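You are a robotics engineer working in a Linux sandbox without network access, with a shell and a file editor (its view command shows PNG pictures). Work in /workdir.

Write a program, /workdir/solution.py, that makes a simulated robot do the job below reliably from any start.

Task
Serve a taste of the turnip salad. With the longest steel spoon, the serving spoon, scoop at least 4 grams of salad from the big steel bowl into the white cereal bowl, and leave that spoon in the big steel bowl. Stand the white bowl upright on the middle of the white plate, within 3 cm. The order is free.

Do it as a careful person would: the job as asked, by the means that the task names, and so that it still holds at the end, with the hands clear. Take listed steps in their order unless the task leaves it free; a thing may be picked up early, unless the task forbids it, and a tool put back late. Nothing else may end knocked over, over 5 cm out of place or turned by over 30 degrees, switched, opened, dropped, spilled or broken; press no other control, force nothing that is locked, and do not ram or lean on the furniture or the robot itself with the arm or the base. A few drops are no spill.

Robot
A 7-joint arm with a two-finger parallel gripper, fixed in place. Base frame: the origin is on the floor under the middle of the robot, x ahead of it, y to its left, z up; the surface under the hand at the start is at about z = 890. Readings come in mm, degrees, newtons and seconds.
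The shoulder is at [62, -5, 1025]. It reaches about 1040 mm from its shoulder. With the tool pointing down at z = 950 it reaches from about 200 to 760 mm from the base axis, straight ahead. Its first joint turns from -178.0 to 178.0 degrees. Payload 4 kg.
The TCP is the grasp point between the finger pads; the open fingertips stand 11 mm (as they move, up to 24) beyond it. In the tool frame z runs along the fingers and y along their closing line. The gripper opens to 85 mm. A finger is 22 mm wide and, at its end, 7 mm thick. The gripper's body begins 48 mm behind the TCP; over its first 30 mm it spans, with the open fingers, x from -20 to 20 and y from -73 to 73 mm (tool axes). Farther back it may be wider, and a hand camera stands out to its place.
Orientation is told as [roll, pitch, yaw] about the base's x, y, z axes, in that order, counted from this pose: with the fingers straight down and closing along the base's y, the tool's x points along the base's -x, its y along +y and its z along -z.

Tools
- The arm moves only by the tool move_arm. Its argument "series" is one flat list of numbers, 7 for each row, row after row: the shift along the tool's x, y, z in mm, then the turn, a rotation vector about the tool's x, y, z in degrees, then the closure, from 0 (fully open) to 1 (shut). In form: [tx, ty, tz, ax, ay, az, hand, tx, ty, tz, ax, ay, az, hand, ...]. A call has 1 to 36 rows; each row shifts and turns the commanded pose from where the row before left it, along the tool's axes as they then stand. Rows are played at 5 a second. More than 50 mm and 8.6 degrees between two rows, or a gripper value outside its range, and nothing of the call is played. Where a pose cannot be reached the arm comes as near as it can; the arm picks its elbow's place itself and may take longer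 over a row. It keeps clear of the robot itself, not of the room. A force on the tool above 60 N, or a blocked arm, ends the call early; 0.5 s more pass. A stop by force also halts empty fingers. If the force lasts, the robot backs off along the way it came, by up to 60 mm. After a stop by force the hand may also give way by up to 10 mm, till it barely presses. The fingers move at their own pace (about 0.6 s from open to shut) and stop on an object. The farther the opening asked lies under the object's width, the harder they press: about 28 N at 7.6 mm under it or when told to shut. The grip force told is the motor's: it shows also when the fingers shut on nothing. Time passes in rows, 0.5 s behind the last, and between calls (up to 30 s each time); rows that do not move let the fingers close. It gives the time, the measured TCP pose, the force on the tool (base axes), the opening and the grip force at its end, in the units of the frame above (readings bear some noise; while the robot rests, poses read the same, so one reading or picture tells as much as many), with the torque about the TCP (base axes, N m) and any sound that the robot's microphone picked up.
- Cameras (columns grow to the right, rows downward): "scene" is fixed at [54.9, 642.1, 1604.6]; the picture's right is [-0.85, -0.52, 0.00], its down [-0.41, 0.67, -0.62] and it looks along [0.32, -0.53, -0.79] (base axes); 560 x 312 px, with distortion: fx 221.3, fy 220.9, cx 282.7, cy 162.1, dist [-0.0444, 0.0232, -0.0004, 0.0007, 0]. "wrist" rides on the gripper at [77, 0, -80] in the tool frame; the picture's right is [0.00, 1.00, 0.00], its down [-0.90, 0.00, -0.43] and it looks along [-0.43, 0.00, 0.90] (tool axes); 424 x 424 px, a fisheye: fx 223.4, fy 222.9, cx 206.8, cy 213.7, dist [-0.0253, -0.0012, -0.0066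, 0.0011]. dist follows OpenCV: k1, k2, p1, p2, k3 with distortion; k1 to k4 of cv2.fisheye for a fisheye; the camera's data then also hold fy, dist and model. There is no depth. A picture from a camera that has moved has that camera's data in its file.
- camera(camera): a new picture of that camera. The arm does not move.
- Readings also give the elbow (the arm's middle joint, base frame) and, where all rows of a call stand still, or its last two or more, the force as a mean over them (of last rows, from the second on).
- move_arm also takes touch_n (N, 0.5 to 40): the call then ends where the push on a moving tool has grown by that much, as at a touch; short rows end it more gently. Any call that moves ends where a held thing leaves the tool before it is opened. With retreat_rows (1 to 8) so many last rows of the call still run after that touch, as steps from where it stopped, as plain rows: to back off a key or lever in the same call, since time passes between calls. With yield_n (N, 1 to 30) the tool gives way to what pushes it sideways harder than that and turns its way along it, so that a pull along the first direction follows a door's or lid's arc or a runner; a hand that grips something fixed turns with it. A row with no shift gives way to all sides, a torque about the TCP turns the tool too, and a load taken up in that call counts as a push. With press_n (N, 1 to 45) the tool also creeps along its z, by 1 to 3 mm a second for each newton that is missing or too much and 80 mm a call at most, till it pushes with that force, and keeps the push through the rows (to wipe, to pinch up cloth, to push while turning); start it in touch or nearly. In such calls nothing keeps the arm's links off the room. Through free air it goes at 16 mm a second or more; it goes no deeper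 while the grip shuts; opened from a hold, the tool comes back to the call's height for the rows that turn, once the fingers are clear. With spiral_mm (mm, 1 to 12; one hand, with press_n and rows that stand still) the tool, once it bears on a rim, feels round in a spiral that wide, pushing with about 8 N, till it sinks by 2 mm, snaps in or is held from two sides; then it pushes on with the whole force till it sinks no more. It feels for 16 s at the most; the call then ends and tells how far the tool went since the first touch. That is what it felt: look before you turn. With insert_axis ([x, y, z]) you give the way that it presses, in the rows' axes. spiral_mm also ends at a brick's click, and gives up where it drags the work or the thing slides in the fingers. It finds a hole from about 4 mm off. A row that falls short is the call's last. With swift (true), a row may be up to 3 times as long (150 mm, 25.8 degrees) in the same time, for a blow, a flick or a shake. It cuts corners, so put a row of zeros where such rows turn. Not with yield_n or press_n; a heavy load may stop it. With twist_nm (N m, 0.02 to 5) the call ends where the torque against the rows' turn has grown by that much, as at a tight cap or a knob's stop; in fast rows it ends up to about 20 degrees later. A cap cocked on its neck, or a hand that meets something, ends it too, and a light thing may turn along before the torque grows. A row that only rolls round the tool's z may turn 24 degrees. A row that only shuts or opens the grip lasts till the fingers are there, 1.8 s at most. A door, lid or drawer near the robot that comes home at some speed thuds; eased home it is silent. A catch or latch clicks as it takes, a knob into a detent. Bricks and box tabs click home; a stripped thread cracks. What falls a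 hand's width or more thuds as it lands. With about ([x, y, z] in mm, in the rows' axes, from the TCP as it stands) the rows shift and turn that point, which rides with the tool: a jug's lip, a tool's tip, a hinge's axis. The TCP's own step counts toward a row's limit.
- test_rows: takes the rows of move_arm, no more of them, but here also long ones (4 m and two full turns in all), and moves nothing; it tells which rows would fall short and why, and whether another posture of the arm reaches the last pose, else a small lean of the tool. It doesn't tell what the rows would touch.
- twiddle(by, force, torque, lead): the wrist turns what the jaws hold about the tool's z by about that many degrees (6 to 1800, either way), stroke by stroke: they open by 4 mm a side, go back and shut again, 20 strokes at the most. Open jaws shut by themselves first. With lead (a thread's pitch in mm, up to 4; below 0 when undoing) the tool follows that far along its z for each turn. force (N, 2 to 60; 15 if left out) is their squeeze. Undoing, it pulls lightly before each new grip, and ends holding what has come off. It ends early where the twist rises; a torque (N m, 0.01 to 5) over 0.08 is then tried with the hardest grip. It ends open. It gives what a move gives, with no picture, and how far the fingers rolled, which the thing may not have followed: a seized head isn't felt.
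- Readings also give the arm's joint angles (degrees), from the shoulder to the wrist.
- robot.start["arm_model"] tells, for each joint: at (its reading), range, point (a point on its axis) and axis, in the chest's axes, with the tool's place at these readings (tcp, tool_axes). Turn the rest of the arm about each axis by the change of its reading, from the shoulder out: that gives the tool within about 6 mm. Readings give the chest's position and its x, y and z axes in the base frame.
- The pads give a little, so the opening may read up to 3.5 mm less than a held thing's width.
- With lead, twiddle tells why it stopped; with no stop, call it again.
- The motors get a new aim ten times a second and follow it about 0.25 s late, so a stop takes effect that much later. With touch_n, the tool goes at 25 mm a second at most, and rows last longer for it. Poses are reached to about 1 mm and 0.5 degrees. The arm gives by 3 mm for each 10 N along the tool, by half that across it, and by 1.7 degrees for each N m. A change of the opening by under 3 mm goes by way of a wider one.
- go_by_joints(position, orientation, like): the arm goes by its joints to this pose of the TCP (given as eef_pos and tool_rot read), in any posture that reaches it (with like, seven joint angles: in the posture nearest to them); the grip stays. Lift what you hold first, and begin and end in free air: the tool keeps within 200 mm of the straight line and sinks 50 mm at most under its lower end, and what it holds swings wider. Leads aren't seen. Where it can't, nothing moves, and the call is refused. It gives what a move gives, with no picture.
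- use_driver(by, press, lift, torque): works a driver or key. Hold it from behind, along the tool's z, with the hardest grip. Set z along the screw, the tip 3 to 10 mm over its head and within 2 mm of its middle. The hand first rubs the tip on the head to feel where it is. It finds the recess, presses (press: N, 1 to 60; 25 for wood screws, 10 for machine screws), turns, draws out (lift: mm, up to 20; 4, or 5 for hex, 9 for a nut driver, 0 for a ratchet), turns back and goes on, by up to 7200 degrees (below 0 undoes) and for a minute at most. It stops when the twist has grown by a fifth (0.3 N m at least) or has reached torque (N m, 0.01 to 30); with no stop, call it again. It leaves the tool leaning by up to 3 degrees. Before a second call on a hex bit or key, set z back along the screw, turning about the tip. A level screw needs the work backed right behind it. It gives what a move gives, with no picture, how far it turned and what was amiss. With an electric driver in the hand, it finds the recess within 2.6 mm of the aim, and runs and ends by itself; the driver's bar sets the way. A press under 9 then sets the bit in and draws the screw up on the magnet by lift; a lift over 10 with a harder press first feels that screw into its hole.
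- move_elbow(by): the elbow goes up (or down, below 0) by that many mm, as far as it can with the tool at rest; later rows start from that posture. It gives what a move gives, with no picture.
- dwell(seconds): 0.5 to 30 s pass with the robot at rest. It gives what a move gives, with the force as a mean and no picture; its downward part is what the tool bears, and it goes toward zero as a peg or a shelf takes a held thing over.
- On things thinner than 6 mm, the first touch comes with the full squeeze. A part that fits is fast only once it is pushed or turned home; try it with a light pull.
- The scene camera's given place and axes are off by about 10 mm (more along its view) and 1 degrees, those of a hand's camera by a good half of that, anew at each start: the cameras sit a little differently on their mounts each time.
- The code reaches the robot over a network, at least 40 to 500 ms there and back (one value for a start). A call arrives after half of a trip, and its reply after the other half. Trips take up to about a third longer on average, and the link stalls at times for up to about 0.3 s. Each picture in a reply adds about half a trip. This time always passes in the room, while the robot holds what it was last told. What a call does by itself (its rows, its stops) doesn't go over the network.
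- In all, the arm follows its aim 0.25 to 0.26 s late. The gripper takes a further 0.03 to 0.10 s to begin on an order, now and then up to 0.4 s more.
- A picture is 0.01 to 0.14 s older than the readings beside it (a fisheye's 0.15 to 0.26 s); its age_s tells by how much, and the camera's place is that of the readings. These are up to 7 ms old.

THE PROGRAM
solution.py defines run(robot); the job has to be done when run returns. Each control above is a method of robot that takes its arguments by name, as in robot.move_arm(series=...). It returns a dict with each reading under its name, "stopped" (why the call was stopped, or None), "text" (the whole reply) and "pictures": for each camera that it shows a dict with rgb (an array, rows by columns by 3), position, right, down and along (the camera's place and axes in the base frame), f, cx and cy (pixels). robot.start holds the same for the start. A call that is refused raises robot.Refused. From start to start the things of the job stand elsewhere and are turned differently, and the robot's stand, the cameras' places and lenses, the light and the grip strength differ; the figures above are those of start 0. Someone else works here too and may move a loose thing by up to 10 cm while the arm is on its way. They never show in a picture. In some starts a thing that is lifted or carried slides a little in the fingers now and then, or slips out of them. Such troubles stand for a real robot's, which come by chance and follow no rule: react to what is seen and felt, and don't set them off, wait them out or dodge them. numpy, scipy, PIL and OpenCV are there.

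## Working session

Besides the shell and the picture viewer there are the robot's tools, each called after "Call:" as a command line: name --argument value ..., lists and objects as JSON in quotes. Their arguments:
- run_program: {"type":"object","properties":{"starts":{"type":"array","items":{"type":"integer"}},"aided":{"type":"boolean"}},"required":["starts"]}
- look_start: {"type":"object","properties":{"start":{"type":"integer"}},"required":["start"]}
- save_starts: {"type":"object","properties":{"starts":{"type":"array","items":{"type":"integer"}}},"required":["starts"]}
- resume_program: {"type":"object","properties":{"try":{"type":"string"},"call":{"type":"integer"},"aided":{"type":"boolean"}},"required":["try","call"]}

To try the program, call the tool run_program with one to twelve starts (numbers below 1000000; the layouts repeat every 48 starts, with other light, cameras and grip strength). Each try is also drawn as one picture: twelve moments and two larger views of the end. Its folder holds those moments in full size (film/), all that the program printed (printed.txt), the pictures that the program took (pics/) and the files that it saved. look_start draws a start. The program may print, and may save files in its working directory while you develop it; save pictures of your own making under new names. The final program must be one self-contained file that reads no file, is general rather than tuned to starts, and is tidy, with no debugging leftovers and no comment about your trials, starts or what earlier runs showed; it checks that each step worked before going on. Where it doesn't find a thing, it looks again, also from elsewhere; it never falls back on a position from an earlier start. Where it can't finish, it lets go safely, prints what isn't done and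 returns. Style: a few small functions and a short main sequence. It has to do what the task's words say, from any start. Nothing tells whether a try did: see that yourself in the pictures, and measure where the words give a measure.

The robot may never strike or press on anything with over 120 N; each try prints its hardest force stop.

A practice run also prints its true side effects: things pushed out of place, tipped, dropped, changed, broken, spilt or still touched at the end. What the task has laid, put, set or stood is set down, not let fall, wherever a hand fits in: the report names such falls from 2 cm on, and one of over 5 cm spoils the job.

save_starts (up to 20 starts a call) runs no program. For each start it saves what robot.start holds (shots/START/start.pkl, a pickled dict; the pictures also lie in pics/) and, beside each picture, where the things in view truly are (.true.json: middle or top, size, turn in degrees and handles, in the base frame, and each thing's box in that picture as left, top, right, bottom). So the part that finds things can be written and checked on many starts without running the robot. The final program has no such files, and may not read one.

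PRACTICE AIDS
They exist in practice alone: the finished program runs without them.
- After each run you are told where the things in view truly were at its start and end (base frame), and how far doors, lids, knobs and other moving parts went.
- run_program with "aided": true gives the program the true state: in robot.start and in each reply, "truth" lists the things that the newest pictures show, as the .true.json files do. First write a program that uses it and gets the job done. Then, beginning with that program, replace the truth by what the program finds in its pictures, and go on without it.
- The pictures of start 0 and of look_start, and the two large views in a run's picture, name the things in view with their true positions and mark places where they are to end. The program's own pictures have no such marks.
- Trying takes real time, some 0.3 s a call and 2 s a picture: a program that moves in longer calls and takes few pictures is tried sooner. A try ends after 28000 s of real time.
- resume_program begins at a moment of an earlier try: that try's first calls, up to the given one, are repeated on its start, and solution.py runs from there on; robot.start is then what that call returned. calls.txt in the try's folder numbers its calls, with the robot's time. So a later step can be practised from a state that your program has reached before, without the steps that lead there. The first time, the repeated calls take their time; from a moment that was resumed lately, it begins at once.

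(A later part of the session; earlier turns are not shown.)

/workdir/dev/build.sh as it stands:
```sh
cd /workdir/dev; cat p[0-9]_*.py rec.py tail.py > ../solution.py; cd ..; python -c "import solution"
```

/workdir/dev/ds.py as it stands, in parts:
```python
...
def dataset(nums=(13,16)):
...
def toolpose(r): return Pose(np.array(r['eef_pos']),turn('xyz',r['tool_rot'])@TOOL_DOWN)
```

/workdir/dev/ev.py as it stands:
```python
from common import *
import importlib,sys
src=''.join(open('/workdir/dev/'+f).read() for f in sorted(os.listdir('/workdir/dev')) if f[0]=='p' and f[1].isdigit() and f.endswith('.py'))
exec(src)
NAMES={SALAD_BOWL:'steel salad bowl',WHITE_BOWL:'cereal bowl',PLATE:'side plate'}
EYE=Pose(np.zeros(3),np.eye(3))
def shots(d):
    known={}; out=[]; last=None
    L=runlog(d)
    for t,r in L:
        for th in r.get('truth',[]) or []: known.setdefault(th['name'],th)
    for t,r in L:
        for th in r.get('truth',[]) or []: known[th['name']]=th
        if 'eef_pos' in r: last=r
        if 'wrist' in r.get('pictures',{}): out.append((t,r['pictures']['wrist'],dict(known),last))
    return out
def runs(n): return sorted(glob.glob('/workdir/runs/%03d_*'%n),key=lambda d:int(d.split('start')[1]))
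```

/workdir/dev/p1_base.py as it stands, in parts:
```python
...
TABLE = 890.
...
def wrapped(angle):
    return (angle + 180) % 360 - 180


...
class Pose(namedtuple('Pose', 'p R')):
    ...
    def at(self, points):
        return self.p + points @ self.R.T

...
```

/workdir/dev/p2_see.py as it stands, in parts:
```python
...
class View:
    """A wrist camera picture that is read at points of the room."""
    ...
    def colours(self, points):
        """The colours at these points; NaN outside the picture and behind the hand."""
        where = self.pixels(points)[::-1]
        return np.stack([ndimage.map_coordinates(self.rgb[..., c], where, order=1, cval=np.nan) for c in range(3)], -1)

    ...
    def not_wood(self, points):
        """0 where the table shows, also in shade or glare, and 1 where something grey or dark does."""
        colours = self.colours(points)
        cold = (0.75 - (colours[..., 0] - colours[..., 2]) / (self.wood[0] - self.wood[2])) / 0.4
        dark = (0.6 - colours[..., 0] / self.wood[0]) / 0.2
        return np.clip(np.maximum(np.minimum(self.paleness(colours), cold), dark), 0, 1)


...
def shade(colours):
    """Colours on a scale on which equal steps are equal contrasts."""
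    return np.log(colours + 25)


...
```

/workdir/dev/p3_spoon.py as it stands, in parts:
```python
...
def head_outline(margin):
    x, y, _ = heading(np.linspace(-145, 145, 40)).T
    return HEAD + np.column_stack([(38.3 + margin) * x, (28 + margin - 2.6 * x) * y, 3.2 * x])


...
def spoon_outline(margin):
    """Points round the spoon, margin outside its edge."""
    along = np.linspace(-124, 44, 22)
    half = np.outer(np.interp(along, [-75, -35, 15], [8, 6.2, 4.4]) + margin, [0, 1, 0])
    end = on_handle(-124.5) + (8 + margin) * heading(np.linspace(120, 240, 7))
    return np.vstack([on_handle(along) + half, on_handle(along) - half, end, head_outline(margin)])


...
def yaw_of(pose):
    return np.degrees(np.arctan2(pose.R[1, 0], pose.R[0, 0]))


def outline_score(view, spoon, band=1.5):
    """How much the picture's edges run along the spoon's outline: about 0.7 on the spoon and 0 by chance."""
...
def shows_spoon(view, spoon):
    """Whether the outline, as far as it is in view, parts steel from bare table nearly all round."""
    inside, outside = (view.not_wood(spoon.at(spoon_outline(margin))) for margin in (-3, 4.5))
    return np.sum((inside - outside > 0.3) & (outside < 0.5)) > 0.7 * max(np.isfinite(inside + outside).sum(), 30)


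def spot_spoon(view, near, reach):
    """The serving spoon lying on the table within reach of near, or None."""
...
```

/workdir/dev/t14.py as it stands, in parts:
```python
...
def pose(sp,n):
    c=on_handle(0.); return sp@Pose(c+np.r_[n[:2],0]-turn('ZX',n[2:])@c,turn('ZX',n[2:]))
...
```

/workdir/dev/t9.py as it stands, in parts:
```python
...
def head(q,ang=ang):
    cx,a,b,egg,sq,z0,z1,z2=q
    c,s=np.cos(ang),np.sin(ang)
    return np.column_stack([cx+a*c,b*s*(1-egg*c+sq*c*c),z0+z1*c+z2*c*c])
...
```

```bash
cd /workdir/dev; cat p3_spoon.py
```

```text
# ---------------------------------------------------------------- the spoon
# The spoon's own frame lies on the table under its middle, with x toward the head and z up.

HEAD = np.array([93.5, 0., 18.])
TIP = np.array([133., 0., 21.])


def on_handle(x):
    """The point on the handle's back, this far along the spoon."""
    return np.stack([x, 0 * x, np.interp(x, [-90, -65, -35, 15, 35], [3, 6.5, 12, 19.5, 21.5])], -1)


@cache
def head_outline(margin):
    x, y, _ = heading(np.linspace(-145, 145, 40)).T
    return HEAD + np.column_stack([(38.3 + margin) * x, (28 + margin - 2.6 * x) * y, 3.2 * x])


@cache
def spoon_outline(margin):
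    """Points round the spoon, margin outside its edge."""
    along = np.linspace(-124, 44, 22)
    half = np.outer(np.interp(along, [-75, -35, 15], [8, 6.2, 4.4]) + margin, [0, 1, 0])
    end = on_handle(-124.5) + (8 + margin) * heading(np.linspace(120, 240, 7))
    return np.vstack([on_handle(along) + half, on_handle(along) - half, end, head_outline(margin)])


def lying(x, y, yaw):
    """The spoon on the table."""
    return Pose(np.array([x, y, TABLE]), turn('z', yaw))


def resting(bowl, yaw, ahead, aside, height):
    """The spoon with its head on the salad, this far off the steel bowl's middle, and its handle on the rim."""
    to_rim = ahead + np.sqrt(max(116 ** 2 - aside ** 2, 0))
    pitch = np.degrees(np.arctan2(SALAD_BOWL.height - height, to_rim)) + 4.3
    return pitched(bowl + turn('z', yaw) @ [ahead, aside, height], HEAD, yaw, pitch)


def pitched(place, point, yaw, pitch):
    """The spoon with this point of it at the place, its head down by pitch."""
    axes = turn('ZY', [yaw, pitch])
    return Pose(place - axes @ point, axes)


def yaw_of(pose):
    return np.degrees(np.arctan2(pose.R[1, 0], pose.R[0, 0]))


def outline_score(view, spoon, band=1.5):
    """How much the picture's edges run along the spoon's outline: about 0.7 on the spoon and 0 by chance."""
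    edge, outward = spoon_outline(0), spoon_outline(band) - spoon_outline(0)
    steps = np.array([outward, np.cross(outward, UP)])
    shades = shade(view.colours(spoon.at(np.array([edge + steps, edge - steps]))))
    across, along = ((shades[0] - shades[1]) ** 2).sum(-1)
    return np.nansum((across - along) / (across + along + 0.03)) / max(np.isfinite(across + along).sum(), 36)


def fit_spoon(view, pose_of, *ranges):
    """The pose whose outline fits best, of those that pose_of makes from numbers in and near these ranges."""
    numbers = np.array(max(product(*ranges), key=lambda guess: outline_score(view, pose_of(*guess), 3.5)), float)
    for band in (3.5, 1.5):
        simplex = numbers + band / 2 * np.eye(len(numbers) + 1, len(numbers), -1)
        numbers = optimize.minimize(lambda guess: -outline_score(view, pose_of(*guess), band), numbers,
                                    method='Nelder-Mead', options={'initial_simplex': simplex, 'xatol': 0.2}).x
    return pose_of(*numbers)


def span(middle, reach, step):
    return middle + np.arange(-reach, reach + step / 2, step)


def refit(view, spoon):
    """The spoon lying on the table very near this pose."""
    return fit_spoon(view, lying, span(spoon.p[0], 4, 4), span(spoon.p[1], 4, 4), span(yaw_of(spoon), 2, 2))


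def shows_spoon(view, spoon):
    """Whether the outline, as far as it is in view, parts steel from bare table nearly all round."""
    inside, outside = (view.not_wood(spoon.at(spoon_outline(margin))) for margin in (-3, 4.5))
    return np.sum((inside - outside > 0.3) & (outside < 0.5)) > 0.7 * max(np.isfinite(inside + outside).sum(), 30)


def spot_spoon(view, near, reach):
    """The serving spoon lying on the table within reach of near, or None."""
    cell, half = 3., 52
    grid = level_grid(near, 12, reach + 140, cell)
    marks = np.nan_to_num(view.not_wood(grid), nan=0.3)
    guesses = []
    for yaw in range(0, 360, 5):
        pattern = np.zeros((2 * half + 1, 2 * half + 1))
        for margin, weight in ((-3.5, 1), (9, -1)):
            x, y, _ = np.round(spoon_outline(margin) @ turn('z', yaw).T / cell).astype(int).T
            np.add.at(pattern, (y + half, x + half), weight)
        scores = match(marks - 0.3, pattern)
        guesses.append((scores.max(), *grid.reshape(-1, 3)[scores.argmax(), :2], yaw))
    fits = [refit(view, lying(*guess[1:])) for guess in sorted(guesses, reverse=True)[:5]]
    shiny = [fit for fit in fits if shows_spoon(view, fit)
             and np.std(np.nan_to_num(shade(view.colours(fit.at(head_outline(-12)))[:, 2]), nan=5)) > 0.08]
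    return max(shiny, key=lambda fit: outline_score(view, fit), default=None)


def spoon_roll(view, spoon):
    """How far the spoon lies rolled to its side, from the skew of its head in a close view along it."""
    def rolled(numbers):
        axes = turn('x', numbers[2])
        return spoon @ Pose(HEAD - axes @ HEAD + [*numbers[:2], 0], axes)

    def misfits(numbers, edge):
        outline = view.pixels(rolled(numbers).at(head_outline(0)))
        along, off = np.gradient(outline, axis=1), edge - outline
        return (off[0] * along[1] - off[1] * along[0]) / np.hypot(*along)

    best = np.zeros(3)
    for band in (9, 5, 3):
        spokes = rolled(best).at(np.stack([head_outline(margin) for margin in span(0, band, 0.25)], 1))
        colours = view.colours(spokes)
        wood_beyond = np.clip(1 - np.roll(view.paleness(colours), -6, axis=1), 0.05, 1)
        sharpness = np.nan_to_num(np.linalg.norm(np.gradient(shade(colours), axis=1), axis=-1) * wood_beyond)
        edge = view.pixels(spokes[np.arange(len(spokes)), sharpness.argmax(axis=1)])
        best = optimize.least_squares(misfits, best, loss='cauchy', f_scale=0.7, args=(edge,)).x
    return np.clip(1.15 * best[2], -16, 16) if abs(best[2]) > 5 else 0.


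def clearance_map(view, spoon):
    """A function that tells how far points of the table are from any other thing, edge or hidden part."""
    cell = 2.
    grid = level_grid(spoon.p, 25, 300, cell)
    green = np.nan_to_num(shade(view.colours(grid))[..., 1])
    glass_rims = np.abs(green - ndimage.median_filter(green, 7)) > 0.04
    taken = glass_rims | ~(view.not_wood(grid) < 0.7)
    rays = grid - view.pose.p
    x, y, _ = np.moveaxis(spoon.inverse().at(grid + rays * 13 / -rays[..., 2:]), -1, 0)
    taken &= ~((np.abs(x) < 150) & (np.abs(y) < 24) | (np.hypot(x - HEAD[0], y) < 56))
    labels, _ = ndimage.label(taken, np.ones((3, 3)))
    taken &= np.bincount(labels.ravel())[labels] > 9
    distances = cell * ndimage.distance_transform_edt(~taken)
    return lambda points: ndimage.map_coordinates(distances, (points - grid[0, 0]).T[1::-1] / cell, order=0)


# ---------------------------------------------------------------- ways to hold the spoon
# The flat handle is held by its edges. It rolls over between the fingers unless they are square to it, so skew
# grips only slide the spoon over the table. Off the table only the fingertips get at it, and take it where it is
# wide; for scooping it is gripped anew, deep in the fingers and near the head.

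PINCH, SCOOPING, NECK = -10., 15., 25.
ASTRIDE = 26.
# side: 0 with the camera toward the head, 180 toward the handle's end.
Grip = namedtuple('Grip', 'along side lean roll')
SKEW_GRIPS = tuple(Grip(NECK, side, lean, roll)
                   for side in (0, 180) for lean in range(0, 51, 10) for roll in range(-35, 36, 5))


def square_grips(roll):
    """The grips that are square to a spoon with this roll, the best first."""
    return tuple(Grip(PINCH, side, lean, -roll if side else roll) for lean in (30, 35, 40, 45, 20, 50, 10, 55)
                 for side in (0, 180) if lean <= 45 or not side)


def grip_pose(grip):
    """The tool in the spoon's frame, astride the handle, the lowest fingertip on the table."""
    axes, pinch = tool(*grip[1:]), on_handle(grip.along)
    lowest = 11 * abs(axes[2, 0]) + (ASTRIDE / 2 + 7) * abs(axes[2, 1])
    return Pose(pinch + ((pinch[2] - lowest) / -axes[2, 2] - FINGERTIP) * axes[:, 2], axes)


@cache
def wrist_points(grips):
    return np.array([grip_pose(grip).at(-HAND * UP) for grip in grips])


def spare_reach(spoon, grips):
    """By how much each grip is within the arm's reach, with room to rise, and within the last joint's range."""
    turned = wrapped(yaw_of(spoon) - bearing(spoon.p) + np.array([grip.side for grip in grips]))
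    spare = WRIST_RANGE - np.linalg.norm(spoon.at(wrist_points(grips)) + 45 * UP - SHOULDER, axis=1)
    return np.where(np.abs(turned) < 125, spare, -1000)


def plan_slide(spoon, clearance):
    """The best way to slide the spoon to where a square grip reaches it: the grip for that, and the place."""
    here, effort = spare_reach(spoon, SKEW_GRIPS), np.array([abs(grip.roll) + 0.1 * grip.lean for grip in SKEW_GRIPS])
    start, plans = np.array([*spoon.p[:2], yaw_of(spoon)]), []
    for move in np.array([*product(span(0, 120, 30), span(0, 120, 30), span(0, 60, 10))]):
        way = [lying(*start + part * move) for part in (0.25, 0.5, 0.75, 1)]
        room = min(clearance(pose.at(spoon_outline(0))).min() for pose in way)
        efforts = np.where(np.minimum(here, spare_reach(way[-1], SKEW_GRIPS)) > 0, effort, np.inf)
        if room > 10 and np.isfinite(efforts.min()) and move.any():
            gain = min(spare_reach(way[-1], square_grips(0)).max(), 50) + 0.7 * min(room, 30)
            cost = efforts.min() + np.linalg.norm(move * [0.05, 0.05, 0.1]) - gain
            plans.append((cost, SKEW_GRIPS[efforts.argmin()], way[-1]))
    if not plans:
        raise Unfinished('the spoon lies out of reach')
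    return min(plans, key=lambda plan: plan[0])[1:]
```

```bash
cd /workdir/dev; cat p4_steps.py rec.py tail.py
```

```text
# ---------------------------------------------------------------- finding things

def overview(angle):
    angle = np.clip(angle, -110., MOST_LEFT)
    return Pose(around(angle, 335, 320), tool(angle, 10))


def get_ready(arm):
    """Turn the camera to the outside, where the last joint has room both ways."""
    start = bearing(arm.pose.p)
    for angle in (start, 0.7 * start, 0.4 * start, start + 20, start - 20):
        try:
            return arm.jump(overview(angle))
        except arm.robot.Refused:
            continue
    raise Unfinished('the arm finds no way into its working posture')


def rim_of(places, vessel):
    return places[vessel] + vessel.height * UP


def look_down_on(arm, places, vessel):
    yaw, lean = (-60, 0) if radius(places[vessel]) < 450 else (0, 8)
    return arm.look(vantage(rim_of(places, vessel), 290, yaw, lean))


def survey(arm):
    """Where the two bowls and the plate stand. Looks at a doubtful one from above, and to either side for the rest."""
    places, scores, inspected = {}, dict.fromkeys(VESSELS, 0.3), []
    sweep = [bearing(arm.pose.p) + side for side in (0, 35, -35, 70, -70)]
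    while min(scores.values()) < 0.6:
        doubtful = [vessel for vessel, place in places.items()
                    if scores[vessel] < 0.6 and all(np.linalg.norm(place - other) > 60 for other in inspected)]
        if doubtful:
            inspected.append(places[doubtful[0]])
            view = look_down_on(arm, places, doubtful[0])
        elif sweep:
            view = arm.look(overview(sweep.pop(0)))
        else:
            break
        sightings = [spot_vessel(view, vessel, view.pose.p, 420) for vessel in VESSELS]
        for vessel, (place, score) in zip(VESSELS, sightings):
            if score > scores[vessel] and all(score >= rival or np.linalg.norm(place - at) > 60 for at, rival in sightings):
                places[vessel], scores[vessel] = place, score
    if min(scores.values()) < 0.45:
        raise Unfinished(f'the {min(scores, key=scores.get).name} is not to be found')
    return places


def calibrate(arm, places):
    """Learn how the camera sits on the hand, by looking at the white bowl from three sides."""
    for _ in range(3):
        locate(arm, places, WHITE_BOWL)
        views = [arm.look(vantage(rim_of(places, WHITE_BOWL), distance, yaw, 0))
                 for distance, yaw in ((200, -80), (320, 45), (200, 85))]
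        mount, misfit = fit_mount(views, places)
        note('calib', mount=mount, misfit=misfit)
        if misfit < 1.3:
            arm.mount = mount
            return
    raise Unfinished('the camera could not be calibrated')


def stands_there(view, places, vessel, within):
    """Whether a view of a part of the vessel has it within this much of its place. If elsewhere, notes the place."""
    place, score = spot_vessel(view, vessel, places[vessel], 120)
    note('stands', vessel=vessel.name, place=place, score=score)
    if np.linalg.norm(place - places[vessel]) < within:
        return score > 0.1
    if score > 0.2:
        places[vessel] = place
    return False


def locate(arm, places, vessel):
    """Correct a vessel's place by a look from right above it, and give that view; search if it is not there."""
    for _ in range(4):
        view = look_down_on(arm, places, vessel)
        before, (places[vessel], score) = places[vessel], spot_vessel(view, vessel, places[vessel], 120)
        note('locate', vessel=vessel.name, place=places[vessel], score=score)
        if score < 0.45:
            places.update(survey(arm))
        elif np.linalg.norm(places[vessel] - before) < 25:
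            return view
    raise Unfinished(f'the {vessel.name} is lost from view')


def find_spoon(arm, places, near):
    """The serving spoon on the table. Looks where it was last seen, if anywhere, and then all over."""
    middle = np.mean([bearing(place) for place in places.values()])
    spots = [around(middle + side, distance) for distance, side in
             ((790, 0), (790, 22), (790, -22), (560, 0), (560, 30), (560, -30), (380, 20), (380, -20))]
    for spot in ([] if near is None else [near]) + spots:
        spoon = spot_spoon(arm.look(vantage(spot, 390, 0, 20 if radius(spot) > 600 else 0)), spot, 230)
        if spoon:
            spoon = spot_spoon(arm.look(vantage(spoon.p, 300, 0, 20 if radius(spot) > 600 else 0)), spoon.p, 110)
        if spoon:
            note('spoon', spoon=spoon)
            return spoon
    raise Unfinished('the serving spoon is not to be found')


# ---------------------------------------------------------------- taking the spoon

def holds_spoon(arm):
    """Whether the fingers have the handle by its edges; on its flats, or empty, they close further."""
    return 6.5 < arm.opening < 16


def let_go(arm, opening):
    """Open the fingers this far, draw them clear and open them fully."""
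    arm.grip(opening)
    arm.go(drawn_in(arm.pose.shifted(-35 * arm.pose.R[:, 2] + 45 * UP)), step=20)
    arm.grip(85)


def still_there(arm, spoon):
    view = arm.look()
    seen = refit(view, spoon)
    note('still', spoon=seen, off=np.linalg.norm(seen.p - spoon.p), score=outline_score(view, seen))
    return np.linalg.norm(seen.p - spoon.p) < 15 and outline_score(view, seen) > 0.4


def pinch_spoon(arm, spoon, grip):
    """Go down astride the handle until a finger feels the table, and grip. False if the spoon is not there."""
    astride = spoon @ grip_pose(grip)
    arm.travel(drawn_in(astride.shifted(75 * UP)))
    arm.grip(ASTRIDE)
    if not (arm.go(astride.shifted(28 * UP), step=5, touch_n=4) and still_there(arm, spoon)):
        return False
    arm.go(astride.shifted(-7 * UP), step=2.5, touch_n=3)
    on_table = arm.measured.p[2] < astride.p[2] + 5
    arm.shift(2 * UP)
    if not (on_table and still_there(arm, spoon)):
        return False
    arm.grip(0)
    note('gripped')
    return True


def slide_spoon(arm, spoon):
    """Slide the spoon over the table toward where a square grip reaches it. Gives where to look for it."""
    view = arm.look(vantage(around(bearing(spoon.p), radius(spoon.p) - 70), 400, 0, 18))
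    grip, place = plan_slide(spoon, clearance_map(view, spoon))
    note('plan', grip=grip, place=place)
    if pinch_spoon(arm, spoon, grip) and arm.opening > 1.5:
        arm.shift(3 * UP)
        arm.go(place @ spoon.inverse() @ arm.pose, step=5, swing=2, touch_n=6)
        arm.shift(-2 * UP)
        note('slid')
    let_go(arm, ASTRIDE)
    return place.p


def look_for_roll(arm, spoon):
    """The spoon's roll, seen along it from the end that is nearer to the robot."""
    head = spoon.at(HEAD)
    roll = spoon_roll(arm.look(vantage(head, 215, (yaw_of(spoon) - bearing(head) + 90) % 180 - 90, 35)), spoon)
    note('roll', spoon=spoon, roll=roll)
    return roll


def lift_spoon(arm, spoon, grip):
    """Pick the spoon off the table. Gives its pose in the tool's frame, or None with the hand clear."""
    if pinch_spoon(arm, spoon, grip) and holds_spoon(arm):
        gripped, roll = arm.pose, -grip.roll if grip.side else grip.roll
        axes, pinch = turn('x', roll), on_handle(PINCH)
        held = arm.measured.inverse() @ spoon @ Pose(pinch - axes @ pinch, axes)
        arm.shift(12 * UP, step=4, rest=1)
        if holds_spoon(arm):
            arm.go(*[drawn_in(gripped.shifted(height * UP)) for height in (70, 130, 190)], step=18)
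        note('up')
        if holds_spoon(arm):
            return held
        if arm.opening > 1.5:
            put_back(arm, gripped)
    let_go(arm, ASTRIDE)
    return None


def put_back(arm, gripped):
    """Lay a spoon that has rolled over in the fingers back where it was gripped."""
    arm.travel(drawn_in(gripped.shifted(max(arm.pose.p[2] - gripped.p[2], 12) * UP)), step=18, swing=4)
    arm.go(gripped.shifted(12 * UP), step=5, touch_n=4)
    arm.go(gripped.shifted(2 * UP), step=3, touch_n=3)


def fetch_spoon(arm, places, near):
    """Find the spoon on the table and bring it over the steel bowl. Gives its pose in the tool's frame."""
    for _ in range(12):
        spoon = find_spoon(arm, places, near)
        near = spoon.p
        grips = square_grips(look_for_roll(arm, spoon) if spare_reach(spoon, square_grips(0)).max() > -25 else 0)
        grip = next((grip for grip, spare in zip(grips, spare_reach(spoon, grips)) if spare > 0), None)
        if grip is None:
            near = slide_spoon(arm, spoon)
            continue
        note('grip', grip=grip)
        held = lift_spoon(arm, spoon, grip)
        if held:
            return regauge(arm, hold_over_bowl(arm, places, held), held)
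    raise Unfinished('the serving spoon could not be gripped')


def check_hold(arm):
    if arm.opening < 1.5:
        raise Slipped


def hold_over_bowl(arm, places, held):
    """Carry the spoon over the steel bowl, and look down."""
    view = arm.look(vantage(rim_of(places, SALAD_BOWL), 265, -90 if held.R[0, 0] > 0 else 90, 15))
    check_hold(arm)
    return view


def regauge(arm, view, held):
    """The spoon's pose in the tool's frame after its head may have tipped down between the fingertips."""
    def tipped(aside, tip):
        return arm.measured @ Pose(np.array([0, aside, 0]), turn('y', tip * held.R[1, 1])) @ held

    spoon = fit_spoon(view, tipped, [0], span(18, 24, 2))
    note('regauge', spoon=spoon, score=outline_score(view, spoon), was=tipped(0, 0))
    return arm.measured.inverse() @ spoon if outline_score(view, spoon) > 0.3 else held


# ---------------------------------------------------------------- serving

# Paths of the spoon's tip: how far ahead of a bowl's middle, how high over the table, and the pitch, head down.
CARRY = (42, 195, -8)
SCOOP = [(-45, 100, 50), (-10, 52, 47), (20, 31, 43), (48, 27, 38), (60, 58, 27), (65, 95, 14), (58, 135, 0), CARRY]
POUR = [(42, 125, -4), (25, 60, 30), (8, 42, 62), (0, 45, 80)]
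LAY = [(72, 190, 15), (72, 110, 22), (72, 35, 22)]
ENOUGH = 2000


def spoon_heading(place):
    """The spoon points to the robot's right at a bowl, and inward where the wrist would else be too far left."""
    limit = MOST_LEFT + 9
    room = radius(place) * np.sin(np.radians(limit - bearing(place)))
    return min(bearing(place) - 90, limit - 180 + np.degrees(np.arcsin(np.clip(room / 270, 0, 1))))


def along_path(held, place, path):
    """The tool poses that lead the spoon's tip along a path at the bowl that stands at this place."""
    yaw = spoon_heading(place)
    return [pitched(place + ahead * heading(yaw) + height * UP, TIP, yaw, pitch) @ held.inverse()
            for ahead, height, pitch in path]


def lay_in_bowl(arm, places, held):
    """Lay the spoon into the steel bowl, its head on the salad and its handle on the rim."""
    for _ in range(5):
        if stands_there(hold_over_bowl(arm, places, held), places, SALAD_BOWL, 15):
            above, low, under = along_path(held, places[SALAD_BOWL], LAY)
            if arm.go(above) and arm.go(low, step=5, touch_n=3):
                arm.go(under, step=2.5, touch_n=2.5)
                note('laid', spoon=arm.measured @ held, tip=(arm.measured @ held).at(TIP)[2] - TABLE)
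                return let_go(arm, 36)
            check_hold(arm)
    raise Unfinished('the spoon could not be laid into the steel bowl')


def spoon_in_bowl(arm, places):
    """The pose of the spoon if it rests in the steel bowl, else None."""
    for _ in range(2):
        bowl, yaw = places[SALAD_BOWL], spoon_heading(places[SALAD_BOWL])
        view = arm.look(vantage(resting(bowl, yaw, 25, 0, 70).p, 240, yaw - bearing(bowl), 5))
        if stands_there(view, places, SALAD_BOWL, 8):
            break
        locate(arm, places, SALAD_BOWL)
    spoon = fit_spoon(view, partial(resting, bowl), span(yaw, 16, 2), span(10, 42, 6), span(0, 30, 5), [60, 70])
    note('resting', spoon=spoon, score=outline_score(view, spoon))
    return spoon if outline_score(view, spoon) > 0.35 else None


def take_from_bowl(arm, spoon):
    """Grip the resting spoon deep in the fingers. Gives its pose in the tool's frame."""
    deep = spoon @ Pose(on_handle(SCOOPING), tool(0, 30))
    arm.go(deep.shifted(-55 * deep.R[:, 2]))
    arm.grip(40)
    arm.go(deep, step=5, touch_n=4)
    arm.grip(0)
    note('regripped')
    if not holds_spoon(arm):
        raise Slipped
    return arm.measured.inverse() @ spoon


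def scoop(arm, places, held):
    """Push the head under the salad and raise it level. True if the arm went the whole way."""
    entry, *path = along_path(held, places[SALAD_BOWL], SCOOP)
    done = arm.go(entry, step=15, swing=5) and arm.go(*path, step=8, swing=3, rest=3)
    check_hold(arm)
    return done


def pour(arm, places, held):
    """Carry the spoonful to the white bowl and, if that is seen under it, tip it in."""
    for _ in range(3):
        above, level, *tipping = along_path(held, places[WHITE_BOWL], [CARRY] + POUR)
        arrived = arm.travel(above, step=18, swing=4) and arm.go(level, step=12)
        check_hold(arm)
        if arrived and stands_there(arm.look(), places, WHITE_BOWL, 12):
            arm.go(*tipping, step=12, swing=5, rest=4)
            note('poured')
            arm.go(*tipping[-2::-1], level, above, step=20)
            return
        arm.go(above)


def salad_area(view, bowl):
    """How many square millimetres the salad covers in the white bowl."""
    grid = level_grid(bowl, 12, 50, 1.)
    area = np.sum((np.linalg.norm(grid - bowl, axis=-1) < 50) & (view.paleness(view.colours(grid)) < 0.35))
    note('area', area=area)
    return area


def serve(arm, places):
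    """Scoop salad into the white bowl until there is enough, and leave the spoon in the steel bowl."""
    spoon, lost_at, served = None, None, False
    locate(arm, places, SALAD_BOWL)
    for _ in range(8):
        try:
            held = take_from_bowl(arm, spoon) if spoon else fetch_spoon(arm, places, lost_at)
            if spoon and scoop(arm, places, held):
                pour(arm, places, held)
            lay_in_bowl(arm, places, held)
        except Slipped:
            note('SLIPPED')
            lost_at = around(bearing(arm.pose.p), radius(arm.pose.p))
            let_go(arm, 36)
        if spoon:
            view = locate(arm, places, WHITE_BOWL)
            served = salad_area(view, places[WHITE_BOWL]) > ENOUGH
        spoon = spoon_in_bowl(arm, places)
        if spoon and served:
            return
    raise Unfinished('the spoon is not in the steel bowl' if served else 'the white bowl holds too little salad')


# ---------------------------------------------------------------- the white bowl

BOWL_LIFT = 45.


def rim_grip(place):
    """The tool pose that pinches the wall of the white bowl standing here: on its left, or if it is far, its near side."""
    yaw = bearing(place) + np.interp(radius(place), [400, 600], [0, 80])
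    axes = tool(yaw, 0, -19)
    return Pose(place + 73 * heading(yaw + 90) + WHITE_BOWL.height * UP + 10 * axes[:, 2], axes)


def lift_bowl(arm, places):
    """Pinch the white bowl's wall and raise it a little. False if the bowl is not there or does not come along."""
    pinch = rim_grip(places[WHITE_BOWL])
    arm.grip(42)
    arm.travel(pinch.shifted(-100 * pinch.R[:, 2]))
    for pose, pace in ((pinch.shifted(-48 * pinch.R[:, 2]), {}), (pinch, {'step': 5, 'touch_n': 6})):
        if not (arm.go(pose, **pace) and stands_there(arm.look(), places, WHITE_BOWL, 8)):
            return False
    arm.grip(0)
    arm.shift(BOWL_LIFT * UP, step=6)
    note('bowl up')
    return arm.opening > 3


def set_down(arm):
    """Lower what is held until it touches, and on until the hand no longer bears it."""
    arm.shift((TABLE + 20 - arm.pose.p[2]) * UP, step=3, touch_n=3)
    for _ in range(8):
        load = arm.load()
        note('down', load=load, z=arm.measured.p[2])
        if load < 0.6:
            break
        arm.shift(-1.2 * UP)


def carry_to_plate(arm, places):
    """Carry the white bowl low over the table and set it on the plate. If that is not seen, set it back."""
    home = arm.pose
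    for _ in range(3):
        arm.travel(rim_grip(places[PLATE]).shifted(BOWL_LIFT * UP), step=12, swing=3)
        if arm.opening < 3:
            return False
        if stands_there(arm.look(), places, PLATE, 8):
            set_down(arm)
            return True
    arm.travel(home, step=12, swing=3)
    set_down(arm)
    return False


def stand_on_plate(arm, places):
    """Stand the white bowl on the middle of the plate."""
    for _ in range(5):
        locate(arm, places, PLATE)
        locate(arm, places, WHITE_BOWL)
        placed = lift_bowl(arm, places) and carry_to_plate(arm, places)
        let_go(arm, 42)
        if placed:
            view = locate(arm, places, PLATE)
            places[WHITE_BOWL], score = spot_vessel(view, WHITE_BOWL, places[PLATE], 120)
            note('off', off=np.linalg.norm(places[WHITE_BOWL] - places[PLATE]), score=score)
            if score > 0.45 and np.linalg.norm(places[WHITE_BOWL] - places[PLATE]) < 22:
                return
    raise Unfinished('the white bowl is not on the middle of the plate')


def run(robot):
    arm = Arm(robot)
    try:
        get_ready(arm)
        places = survey(arm)
        note('survey', places={v.name: p for v, p in places.items()})
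        calibrate(arm, places)
    except (Unfinished, robot.Refused) as trouble:
        print(f'Nothing is done: {trouble}.')
        return
    for job, step in (('Serving the salad', serve), ('Standing the white bowl on the plate', stand_on_plate)):
        try:
            step(arm, places)
        except (Unfinished, robot.Refused) as trouble:
            print(f'{job} is not done: {trouble}.')
            if 1.5 < arm.opening < 20:
                set_down(arm)
            let_go(arm, 42)


import pickle
class Rec:
    def __init__(s, robot):
        s.r = robot; s.start = robot.start; s.Refused = robot.Refused; s.log = [('start', robot.start)]; s.tag = ''; s.last = robot.start; s.known = {}
        s.seen(robot.start)
    def seen(s, r):
        s.last = r
        for t in r.get('truth', []) or []: s.known[t['name']] = t
    def __getattr__(s, name):
        def call(**kw):
            import inspect
            tag = '/'.join(f.function for f in inspect.stack()[1:6][::-1] if f.function not in ('run', 'main', 'call', '<module>', 'real_run'))
            r = getattr(s.r, name)(**kw); s.log.append((tag + s.tag, r)); s.seen(r); return r
        return call
    def note(s, tag, v): s.log.append(('note', {tag: v}))
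    def save(s): pickle.dump(s.log, open('log.pkl', 'wb'))


def note(tag, **kw):
    kw = {k: ((v.p, v.R) if isinstance(v, Pose) else tuple(v) if isinstance(v, tuple) else v) for k, v in kw.items()}
    REC.log.append(('note:' + tag, kw))
real_run = run
def run(robot):
    global REC
    REC = Rec(robot)
    try: real_run(REC)
    finally: REC.save()
```

```bash
cd /workdir/dev; cat t36.py; cat ds.py; cat sh.sh; cat moved.py; ls /workdir; ls /workdir/tries 2>/dev/null | tail -30
```

```text
from ds import *
def frac(view,spoon):
    inside, outside = (view.not_wood(spoon.at(spoon_outline(margin))) for margin in (-3, 4.5))
    return np.sum((inside - outside > 0.3) & (outside < 0.5)) / max(np.isfinite(inside + outside).sum(), 30), np.isfinite(inside+outside).sum()
def cands(view, near, reach):
    cell, half = 3., 52
    grid = level_grid(near, 12, reach + 140, cell)
    marks = np.nan_to_num(view.not_wood(grid), nan=0.3); guesses = []
    for yaw in range(0, 360, 5):
        pattern = np.zeros((2 * half + 1, 2 * half + 1))
        for margin, weight in ((-3.5, 1), (9, -1)):
            x, y, _ = np.round(spoon_outline(margin) @ turn('z', yaw).T / cell).astype(int).T
            np.add.at(pattern, (y + half, x + half), weight)
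        scores = match(marks - 0.3, pattern)
        guesses.append((scores.max(), *grid.reshape(-1, 3)[scores.argmax(), :2], yaw))
    return [refit(view, lying(*guess[1:])) for guess in sorted(guesses, reverse=True)[:5]]
T_=[];F_=[]
for x in dataset((16,)):
    if x['kind']!='find_spoon': continue
    v=View(x['pic'],x['mount'],85); tp=toolpose(x['last']); near=v.pose.p+tp.R[:,2]*(v.pose.p[2]-TABLE)/-tp.R[2,2]
    th=x['known']['serving spoon']; c=np.array(th['centre']); best=None
    for f in cands(v,near,230):
        ok=np.linalg.norm((f.p-c)[:2])<25 and abs(wrapped(yaw_of(f)-th['yaw']))<10
        sh=np.std(np.nan_to_num(shade(v.colours(f.at(head_outline(-12)))[:, 2]), nan=5))
        row=(round(float(frac(v,f)[0]),2),round(float(outline_score(v,f)),2),round(float(sh),2),int(frac(v,f)[1]),x['s'],x['n'])
        if ok: best=max(best or row,row)
        elif np.linalg.norm((f.p-c)[:2])>60: F_.append(row)
    if best: T_.append(best)
    if x['s']=='138' and x['n']>2: print(x['n'],round(np.linalg.norm((near-c)[:2])),best,end=' ; ')
print('\nTRUE',sorted(T_)[:6]); print('FALSE',sorted(F_)[-4:],sorted(F_,key=lambda r:r[1])[-4:])
from ev import *
import ev
def dataset(nums=(13,16)):
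    for n in nums:
        for d in runs(n):
            L=runlog(d); mount=EYE; known={}; first={}; last=None; cnt={}
            for t,r in L:
                if not t.startswith('note'):
                    for th in r.get('truth',[]) or []: first.setdefault(th['name'],th)
            known=dict(first)
            for t,r in L:
                if t=='note:calib': mount=Pose(*r['mount'])
                if t.startswith('note'): continue
                for th in r.get('truth',[]) or []: known[th['name']]=th
                if 'eef_pos' in r: last=r
                if 'wrist' in r.get('pictures',{}):
                    k=[w for w in t.split('/') if w not in('look','serve')]; k=k[-1] if k else ''
                    cnt[k]=cnt.get(k,0)+1
                    yield dict(s=d.split('start')[1],kind=k,pic=r['pictures']['wrist'],mount=mount,known=dict(known),last=last,n=cnt[k])
def centre(x,ves): 
    th=x['known'].get({'steel bowl':'steel salad bowl','white bowl':'cereal bowl','plate':'side plate'}[ves.name])
    return None if th is None else np.array([*th['centre'][:2],TABLE])
def toolpose(r): return Pose(np.array(r['eef_pos']),turn('xyz',r['tool_rot'])@TOOL_DOWN)
s=$1; shift; echo == $s; python lg.py $s "$@" | grep -v -E 'STOP.*force on the tool changed|survey|calib' | sed 's/ 890|/|/; s/ 0 0)/)/g; s/ -0)/)/g; s/ 0)/)/g; s/vessel=//; s/spoon=//;s/, 901\]/]/; s/, 890\]/]/; s/place=//; s/score=//; s/ was=([^)]*)//; s/op 8[45].[0-9]//; s/, /,/g; s/  */ /g; s/(1 is at the shoulder)//; s/None row [0-9]* (row//' | cut -c1-110
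from ev import *
import sys
for d in runs(int(sys.argv[1])):
    first={}; prev={}; out=''
    for t,r in runlog(d):
        if t.startswith('note'): continue
        for th in r.get('truth',[]) or []:
            if th['name'] in('serving spoon','small glass prep bowl') or 'centre' not in th: continue
            c=np.array(th['centre']); n=th['name']
            if n in prev and np.linalg.norm(c-prev[n])>4 and not(n=='cereal bowl' and 'plate' in t): out+=' [%.0fs %s %s %s]'%(r['time_s'],t.split('/')[1][:12] if '/' in t else t,n[:9],np.round(c-prev[n]).astype(int).tolist()); prev[n]=c
            prev.setdefault(n,c)
    if out: print(d[-8:],out)
dev
pics
runs
shots
solution.py
start0
```

```bash
cd /workdir/dev; python - <<'E'
s=open('p3_spoon.py').read()
s=s.replace('''    """Whether the outline, as far as it is in view, parts steel from bare table nearly all round."""
    inside, outside = (view.not_wood(spoon.at(spoon_outline(margin))) for margin in (-3, 4.5))
    return np.sum((inside - outside > 0.3) & (outside < 0.5)) > 0.7 * max(np.isfinite(inside + outside).sum(), 30)
''','''    """Whether most of the outline parts steel from bare table, along real edges and round a shiny head."""
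    inside, outside = (view.not_wood(spoon.at(spoon_outline(margin))) for margin in (-3, 4.5))
    parted = np.sum((inside - outside > 0.3) & (outside < 0.5)) / max(np.isfinite(inside + outside).sum(), 70)
    shine = np.std(np.nan_to_num(shade(view.colours(spoon.at(head_outline(-12)))[:, 2]), nan=5))
    return parted > 0.53 and shine > 0.08 and outline_score(view, spoon) > 0.47
''')
s=s.replace('''    shiny = [fit for fit in fits if shows_spoon(view, fit)
             and np.std(np.nan_to_num(shade(view.colours(fit.at(head_outline(-12)))[:, 2]), nan=5)) > 0.08]
    return max(shiny, key=lambda fit: outline_score(view, fit), default=None)
''','''    return max(filter(partial(shows_spoon, view), fits), key=partial(outline_score, view), default=None)
''')
open('p3_spoon.py','w').write(s)
E
sh build.sh; cat > t37.py <<'E'
from ds import *
import collections
res=collections.Counter()
for x in dataset((13,16)):
    if x['kind']!='find_spoon': continue
    v=View(x['pic'],x['mount'],85); tp=toolpose(x['last']); near=v.pose.p+tp.R[:,2]*(v.pose.p[2]-TABLE)/-tp.R[2,2]
    th=x['known']['serving spoon']; c=np.array(th['centre'])
    f=spot_spoon(v,near,230); d=np.linalg.norm((near-c)[:2])
    if f is None:
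        res['none']+=1
        if d<260: print('miss',x['s'],x['n'],round(d))
    elif np.linalg.norm((f.p-c)[:2])<25 and abs(wrapped(yaw_of(f)-th['yaw']))<10: res['ok']+=1
    else: res['false']+=1; print('false',x['s'],x['n'],f.p.round(),round(yaw_of(f)),c,th['yaw'])
print(res)
E
time python t37.py
```

```text
miss 138 11 256
Counter({'ok': 68, 'none': 5})
real	0m38.896s
user	0m38.441s
sys	0m0.484s
```

Call:
run_program --starts '[150,170]' --aided true

```text
start 150: the program ran to its end; ended at 307 s after 162 calls; force stops 0; side effects: none; picture: runs/017_start150/film.png
truly, at the start (base frame, mm): serving spoon middle [669.0, 565.0, 901.0], turned -75.0 degrees; steel salad bowl middle [302.0, -6.0, 953.0], turned -140.0 degrees; cereal bowl middle [246.0, 330.0, 924.0], turned 177.0 degrees; side plate middle [260.0, 636.0, 900.0], turned 75.0 degrees; small glass prep bowl middle [453.0, 470.0, 913.0], turned 90.0 degrees; measuring tablespoon middle [532.0, 263.0, 900.0], turned 38.0 degrees; small glass prep bowl middle [549.0, 361.0, 913.0], turned 170.0 degrees; small glass prep bowl middle [464.0, 573.0, 913.0], turned 130.0 degrees; measuring teaspoon middle [659.0, 248.0, 897.0], turned 15.0 degrees
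truly, at the end (base frame, mm): serving spoon middle [302.0, 47.0, 987.0], turned -91.0 degrees; steel salad bowl middle [302.0, -6.0, 953.0], turned -140.0 degrees; cereal bowl middle [259.0, 638.0, 930.0], turned -91.0 degrees; side plate middle [260.0, 636.0, 900.0], turned 75.0 degrees; small glass prep bowl middle [453.0, 470.0, 913.0], turned 90.0 degrees; small glass prep bowl middle [464.0, 573.0, 913.0], turned 130.0 degrees; small glass prep bowl middle [549.0, 361.0, 913.0], turned 170.0 degrees
truly, parts that move: processor spindle turns from 0 (shut) to 360 (open) degrees: 0 at the start, 0 to 0 on the way, 0 at the end

start 170: the program ran to its end; ended at 369 s after 168 calls; force stops 0; side effects: none; picture: runs/017_start170/film.png
truly, at the start (base frame, mm): serving spoon middle [690.0, 448.0, 901.0], turned 176.0 degrees; steel salad bowl middle [302.0, -33.0, 953.0], turned -85.0 degrees; cereal bowl middle [244.0, 216.0, 924.0], turned 120.0 degrees; side plate middle [290.0, 490.0, 900.0], turned 90.0 degrees; measuring tablespoon middle [532.0, 163.0, 900.0], turned 38.0 degrees; small glass prep bowl middle [453.0, 370.0, 913.0], turned 90.0 degrees; small glass prep bowl middle [549.0, 261.0, 913.0], turned 170.0 degrees; small glass prep bowl middle [464.0, 473.0, 913.0], turned 130.0 degrees; measuring teaspoon middle [659.0, 148.0, 897.0], turned 15.0 degrees
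truly, at the end (base frame, mm): serving spoon middle [310.0, 20.0, 981.0], turned -98.0 degrees; steel salad bowl middle [302.0, -33.0, 953.0], turned -85.0 degrees; cereal bowl middle [293.0, 492.0, 930.0], turned -166.0 degrees; side plate middle [290.0, 490.0, 900.0], turned 90.0 degrees; small glass prep bowl middle [453.0, 370.0, 913.0], turned 90.0 degrees; small glass prep bowl middle [464.0, 473.0, 913.0], turned 130.0 degrees; small glass prep bowl middle [549.0, 261.0, 913.0], turned 170.0 degrees; measuring tablespoon middle [532.0, 163.0, 900.0], turned 38.0 degrees
```

View /workdir/runs/017_start150/film.png

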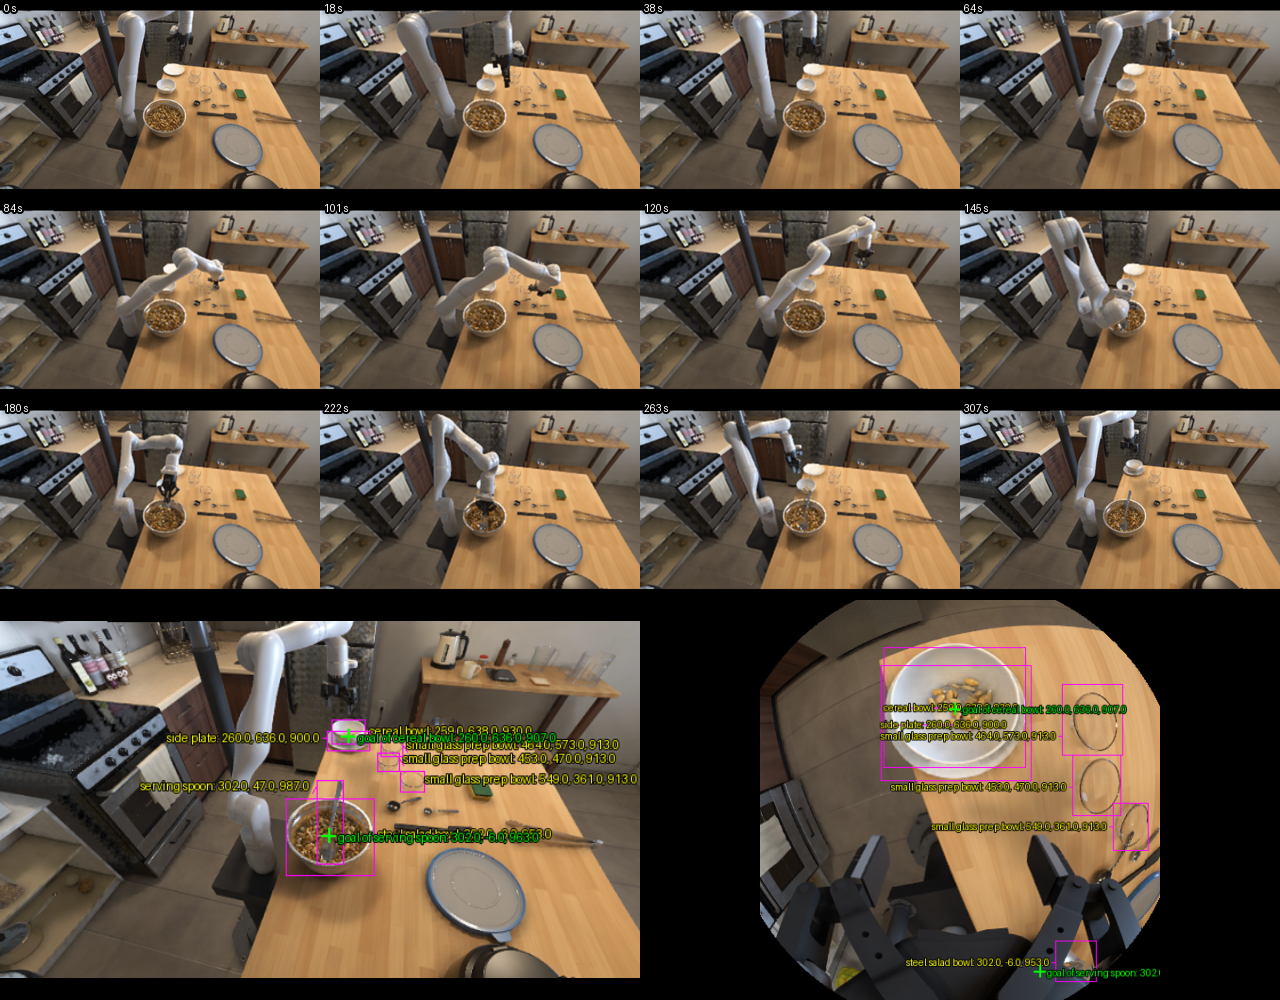

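```bash
cd /workdir/dev; sh sh.sh 150; sh sh.sh 170; python moved.py 17; cat ../runs/017_start*/printed.txt
```

```text
== 150
28s p6 locate white bowl [247,331] 0.78 true [246,330]
53s p10 locate steel bowl [302,-8] 0.78 true [302,-6]
62s p12 spoon (669 563|-74) true [669,565] y-75 t0
65s p13 plan grip=(25.0,180,40,-15) (639 533|-94) 
74s p14 still (667 565|-75) off=2.16 0.90 op 26.2 true [669,565] y-75 t0
79s p15 still (667 565|-75) off=2.54 0.85 op 26.2 true [669,565] y-75 t0
81s p15 gripped op 8.9 
85s p15 slid op 8.9 
96s p17 spoon (644 538|-95) true [644,539] y-94 t17
101s p18 roll (644 538|-95) roll=15.24 true [644,539] y-94 t17
101s p18 grip grip=(-10.0,180,30,np.float64(-15.239731392685602)) 
109s p19 still (640 543|-97) off=6.32 0.82 op 26.4 true [644,539] y-94 t17
114s p20 still (640 542|-97) off=5.67 0.83 op 26.4 true [644,539] y-94 t17
116s p20 gripped op 11.1 
120s p20 up op 11.1 
130s p21 regauge (299 -139 1143|-91 -14) 0.66 op 11.1 true [300,-136,1153] y-91 t14
132s p22 stands steel bowl [302,-9] 0.73 op 11.1 true [302,-6]
142s p22 laid (303 53 983|-91 22) tip=62.08 op 11.1 true [304,51,993] y-92 t26
 160s STOP ve/spoon_in_bowl/look/travel/raise_elbow None row 1 [279,146,1138]
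161s p23 stands steel bowl [302,-7] 0.51 true [302,-6]
161s p23 resting (304 53 980|-91 28) 0.61 true [304,50,991] y-92 t27
170s p23 regripped op 9.3 
 192s STOP serve/pour/travel/raise_elbow None row 1 [203,392,1066]
195s p24 stands white bowl [246,330] 0.39 op 8.7 true [246,330]
202s p24 poured op 8.7 
 211s STOP l/hold_over_bowl/look/travel/raise_elbow None row 1 [302,114,1175]
212s p25 stands steel bowl [302,-7] 0.71 op 8.7 true [302,-6]
222s p25 laid (302 50 976|-91 22) tip=55.86 op 8.7 true [302,48,989] y-91 t29
 231s STOP ate/look_down_on/look/travel/raise_elbow None row 1 [170,330,1168]
232s p26 locate white bowl [247,330] 0.85 true [246,330]
232s p26 area area=2016 
 237s STOP ve/spoon_in_bowl/look/travel/raise_elbow None row 1 [278,147,1138]
238s p27 stands steel bowl [302,-8] 0.50 true [302,-6]
238s p27 resting (302 53 980|-91 28) 0.65 true [302,48,988] y-91 t29
 249s STOP ate/look_down_on/look/travel/raise_elbow None row 1 [230,533,1108]
250s p28 locate plate [260,636] 0.88 true [260,636]
 256s STOP ate/look_down_on/look/travel/raise_elbow None row 1 [169,328,1168]
257s p29 locate white bowl [247,330] 0.86 true [246,330]
 263s STOP nd_on_plate/lift_bowl/travel/raise_elbow None row 1 [156,379,1044]
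265s p30 stands white bowl [247,329] 0.40 op 42.3 true [246,330]
268s p31 stands white bowl [247,328] 0.24 op 42.3 true [246,330]
272s p31 bowl up op 11.6 
 283s STOP _plate/carry_to_plate/travel/raise_elbow None row 1 [227,573,993]
284s p32 stands plate [260,635] 0.27 op 11.6 true [260,636]
289s p32 down load=1.99 z=954.10 op 11.6 
292s p32 down load=0.70 z=953.90 op 11.6 
294s p32 down load=-2.50 z=953.80 op 11.6 
 306s STOP ate/look_down_on/look/travel/raise_elbow None row 1 [229,534,1107]
307s p33 locate plate [261,636] 0.86 true [260,636]
307s p33 off off=3.16 0.74 
== 170
54s p8 locate white bowl [241,209] 0.73 true [244,216]
83s p12 locate steel bowl [302,-34] 0.79 true [302,-33]
94s p14 spoon (688 448|176) true [690,448] y176 t0
100s p15 roll (688 448|176) roll=-8.51 true [690,448] y176 t0
100s p15 grip grip=(-10.0,180,30,np.float64(8.513289339705755)) 
110s p16 still (690 446|177) off=3.08 0.72 op 26.3 true [690,448] y176 t0
116s p17 still (690 450|175) off=2.39 0.81 op 26.3 true [690,448] y176 t0
118s p17 gripped op 11.3 
123s p17 up op 2.9 
146s p19 spoon (687 451|-162) true [689,452] y-161 t17
151s p20 roll (687 451|-162) roll=16.00 true [689,452] y-161 t17
151s p20 grip grip=(-10.0,180,30,np.float64(-16.0)) 
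160s p21 still (690 454|-163) off=5.01 0.78 op 25.8 true [689,452] y-161 t17
167s p22 still (689 457|-165) off=6.34 0.76 op 26.0 true [689,452] y-161 t17
169s p22 gripped op 11.1 
174s p22 up op 11.0 
185s p23 regauge (291 -148 1144|-97 20) 0.15 op 11.0 true [289,-163,1154] y-99 t16
188s p24 stands steel bowl [302,-35] 0.66 op 11.0 true [302,-33]
199s p24 laid (310 22 986|-97 22) tip=66.16 op 11.0 true [310,21,996] y-99 t24
 218s STOP ve/spoon_in_bowl/look/travel/raise_elbow None row 1 [297,122,1138]
219s p25 stands steel bowl [302,-32] 0.50 true [302,-33]
219s p25 resting (311 24 984|-99 24) 0.65 true [310,19,993] y-99 t24
229s p25 regripped op 9.4 
 250s STOP serve/pour/travel/raise_elbow None row 1 [200,270,1066]
253s p26 stands white bowl [244,217] 0.43 op 9.4 true [244,216]
260s p26 poured op 9.4 
 270s STOP l/hold_over_bowl/look/travel/raise_elbow None row 1 [318,86,1176]
271s p27 stands steel bowl [302,-34] 0.72 op 9.4 true [302,-33]
283s p27 laid (310 23 976|-97 22) tip=55.51 op 9.4 true [310,19,986] y-97 t38
 294s STOP ate/look_down_on/look/travel/raise_elbow None row 1 [167,222,1168]
295s p28 locate white bowl [245,216] 0.82 true [244,216]
295s p28 area area=3323 
 301s STOP ve/spoon_in_bowl/look/travel/raise_elbow None row 1 [298,122,1137]
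302s p29 stands steel bowl [302,-33] 0.50 true [302,-33]
302s p29 resting (312 26 977|-98 30) 0.52 true [311,21,982] y-98 t35
 313s STOP ate/look_down_on/look/travel/raise_elbow None row 1 [251,388,1108]
314s p30 locate plate [291,490] 0.81 true [290,490]
 319s STOP ate/look_down_on/look/travel/raise_elbow None row 1 [169,229,1168]
320s p31 locate white bowl [245,216] 0.83 true [244,216]
 327s STOP nd_on_plate/lift_bowl/travel/raise_elbow None row 1 [166,282,1044]
330s p32 stands white bowl [245,215] 0.26 op 42.4 true [244,216]
334s p33 stands white bowl [245,213] 0.17 op 42.4 true [244,216]
340s p33 bowl up op 12.0 
 348s STOP _plate/carry_to_plate/travel/raise_elbow None row 1 [233,452,994]
349s p34 stands plate [290,488] 0.23 op 12.0 true [290,490]
356s p34 down load=2.90 z=953.60 op 12.0 
358s p34 down load=0.15 z=953.40 op 12.0 
 368s STOP ate/look_down_on/look/travel/raise_elbow None row 1 [246,395,1108]
369s p35 locate plate [290,490] 0.81 true [290,490]
369s p35 off off=6.38 0.74 
start150  [303s look_down_on cereal bo [13, 308, 6]]
start170  [367s look_down_on cereal bo [49, 276, 6]]
```

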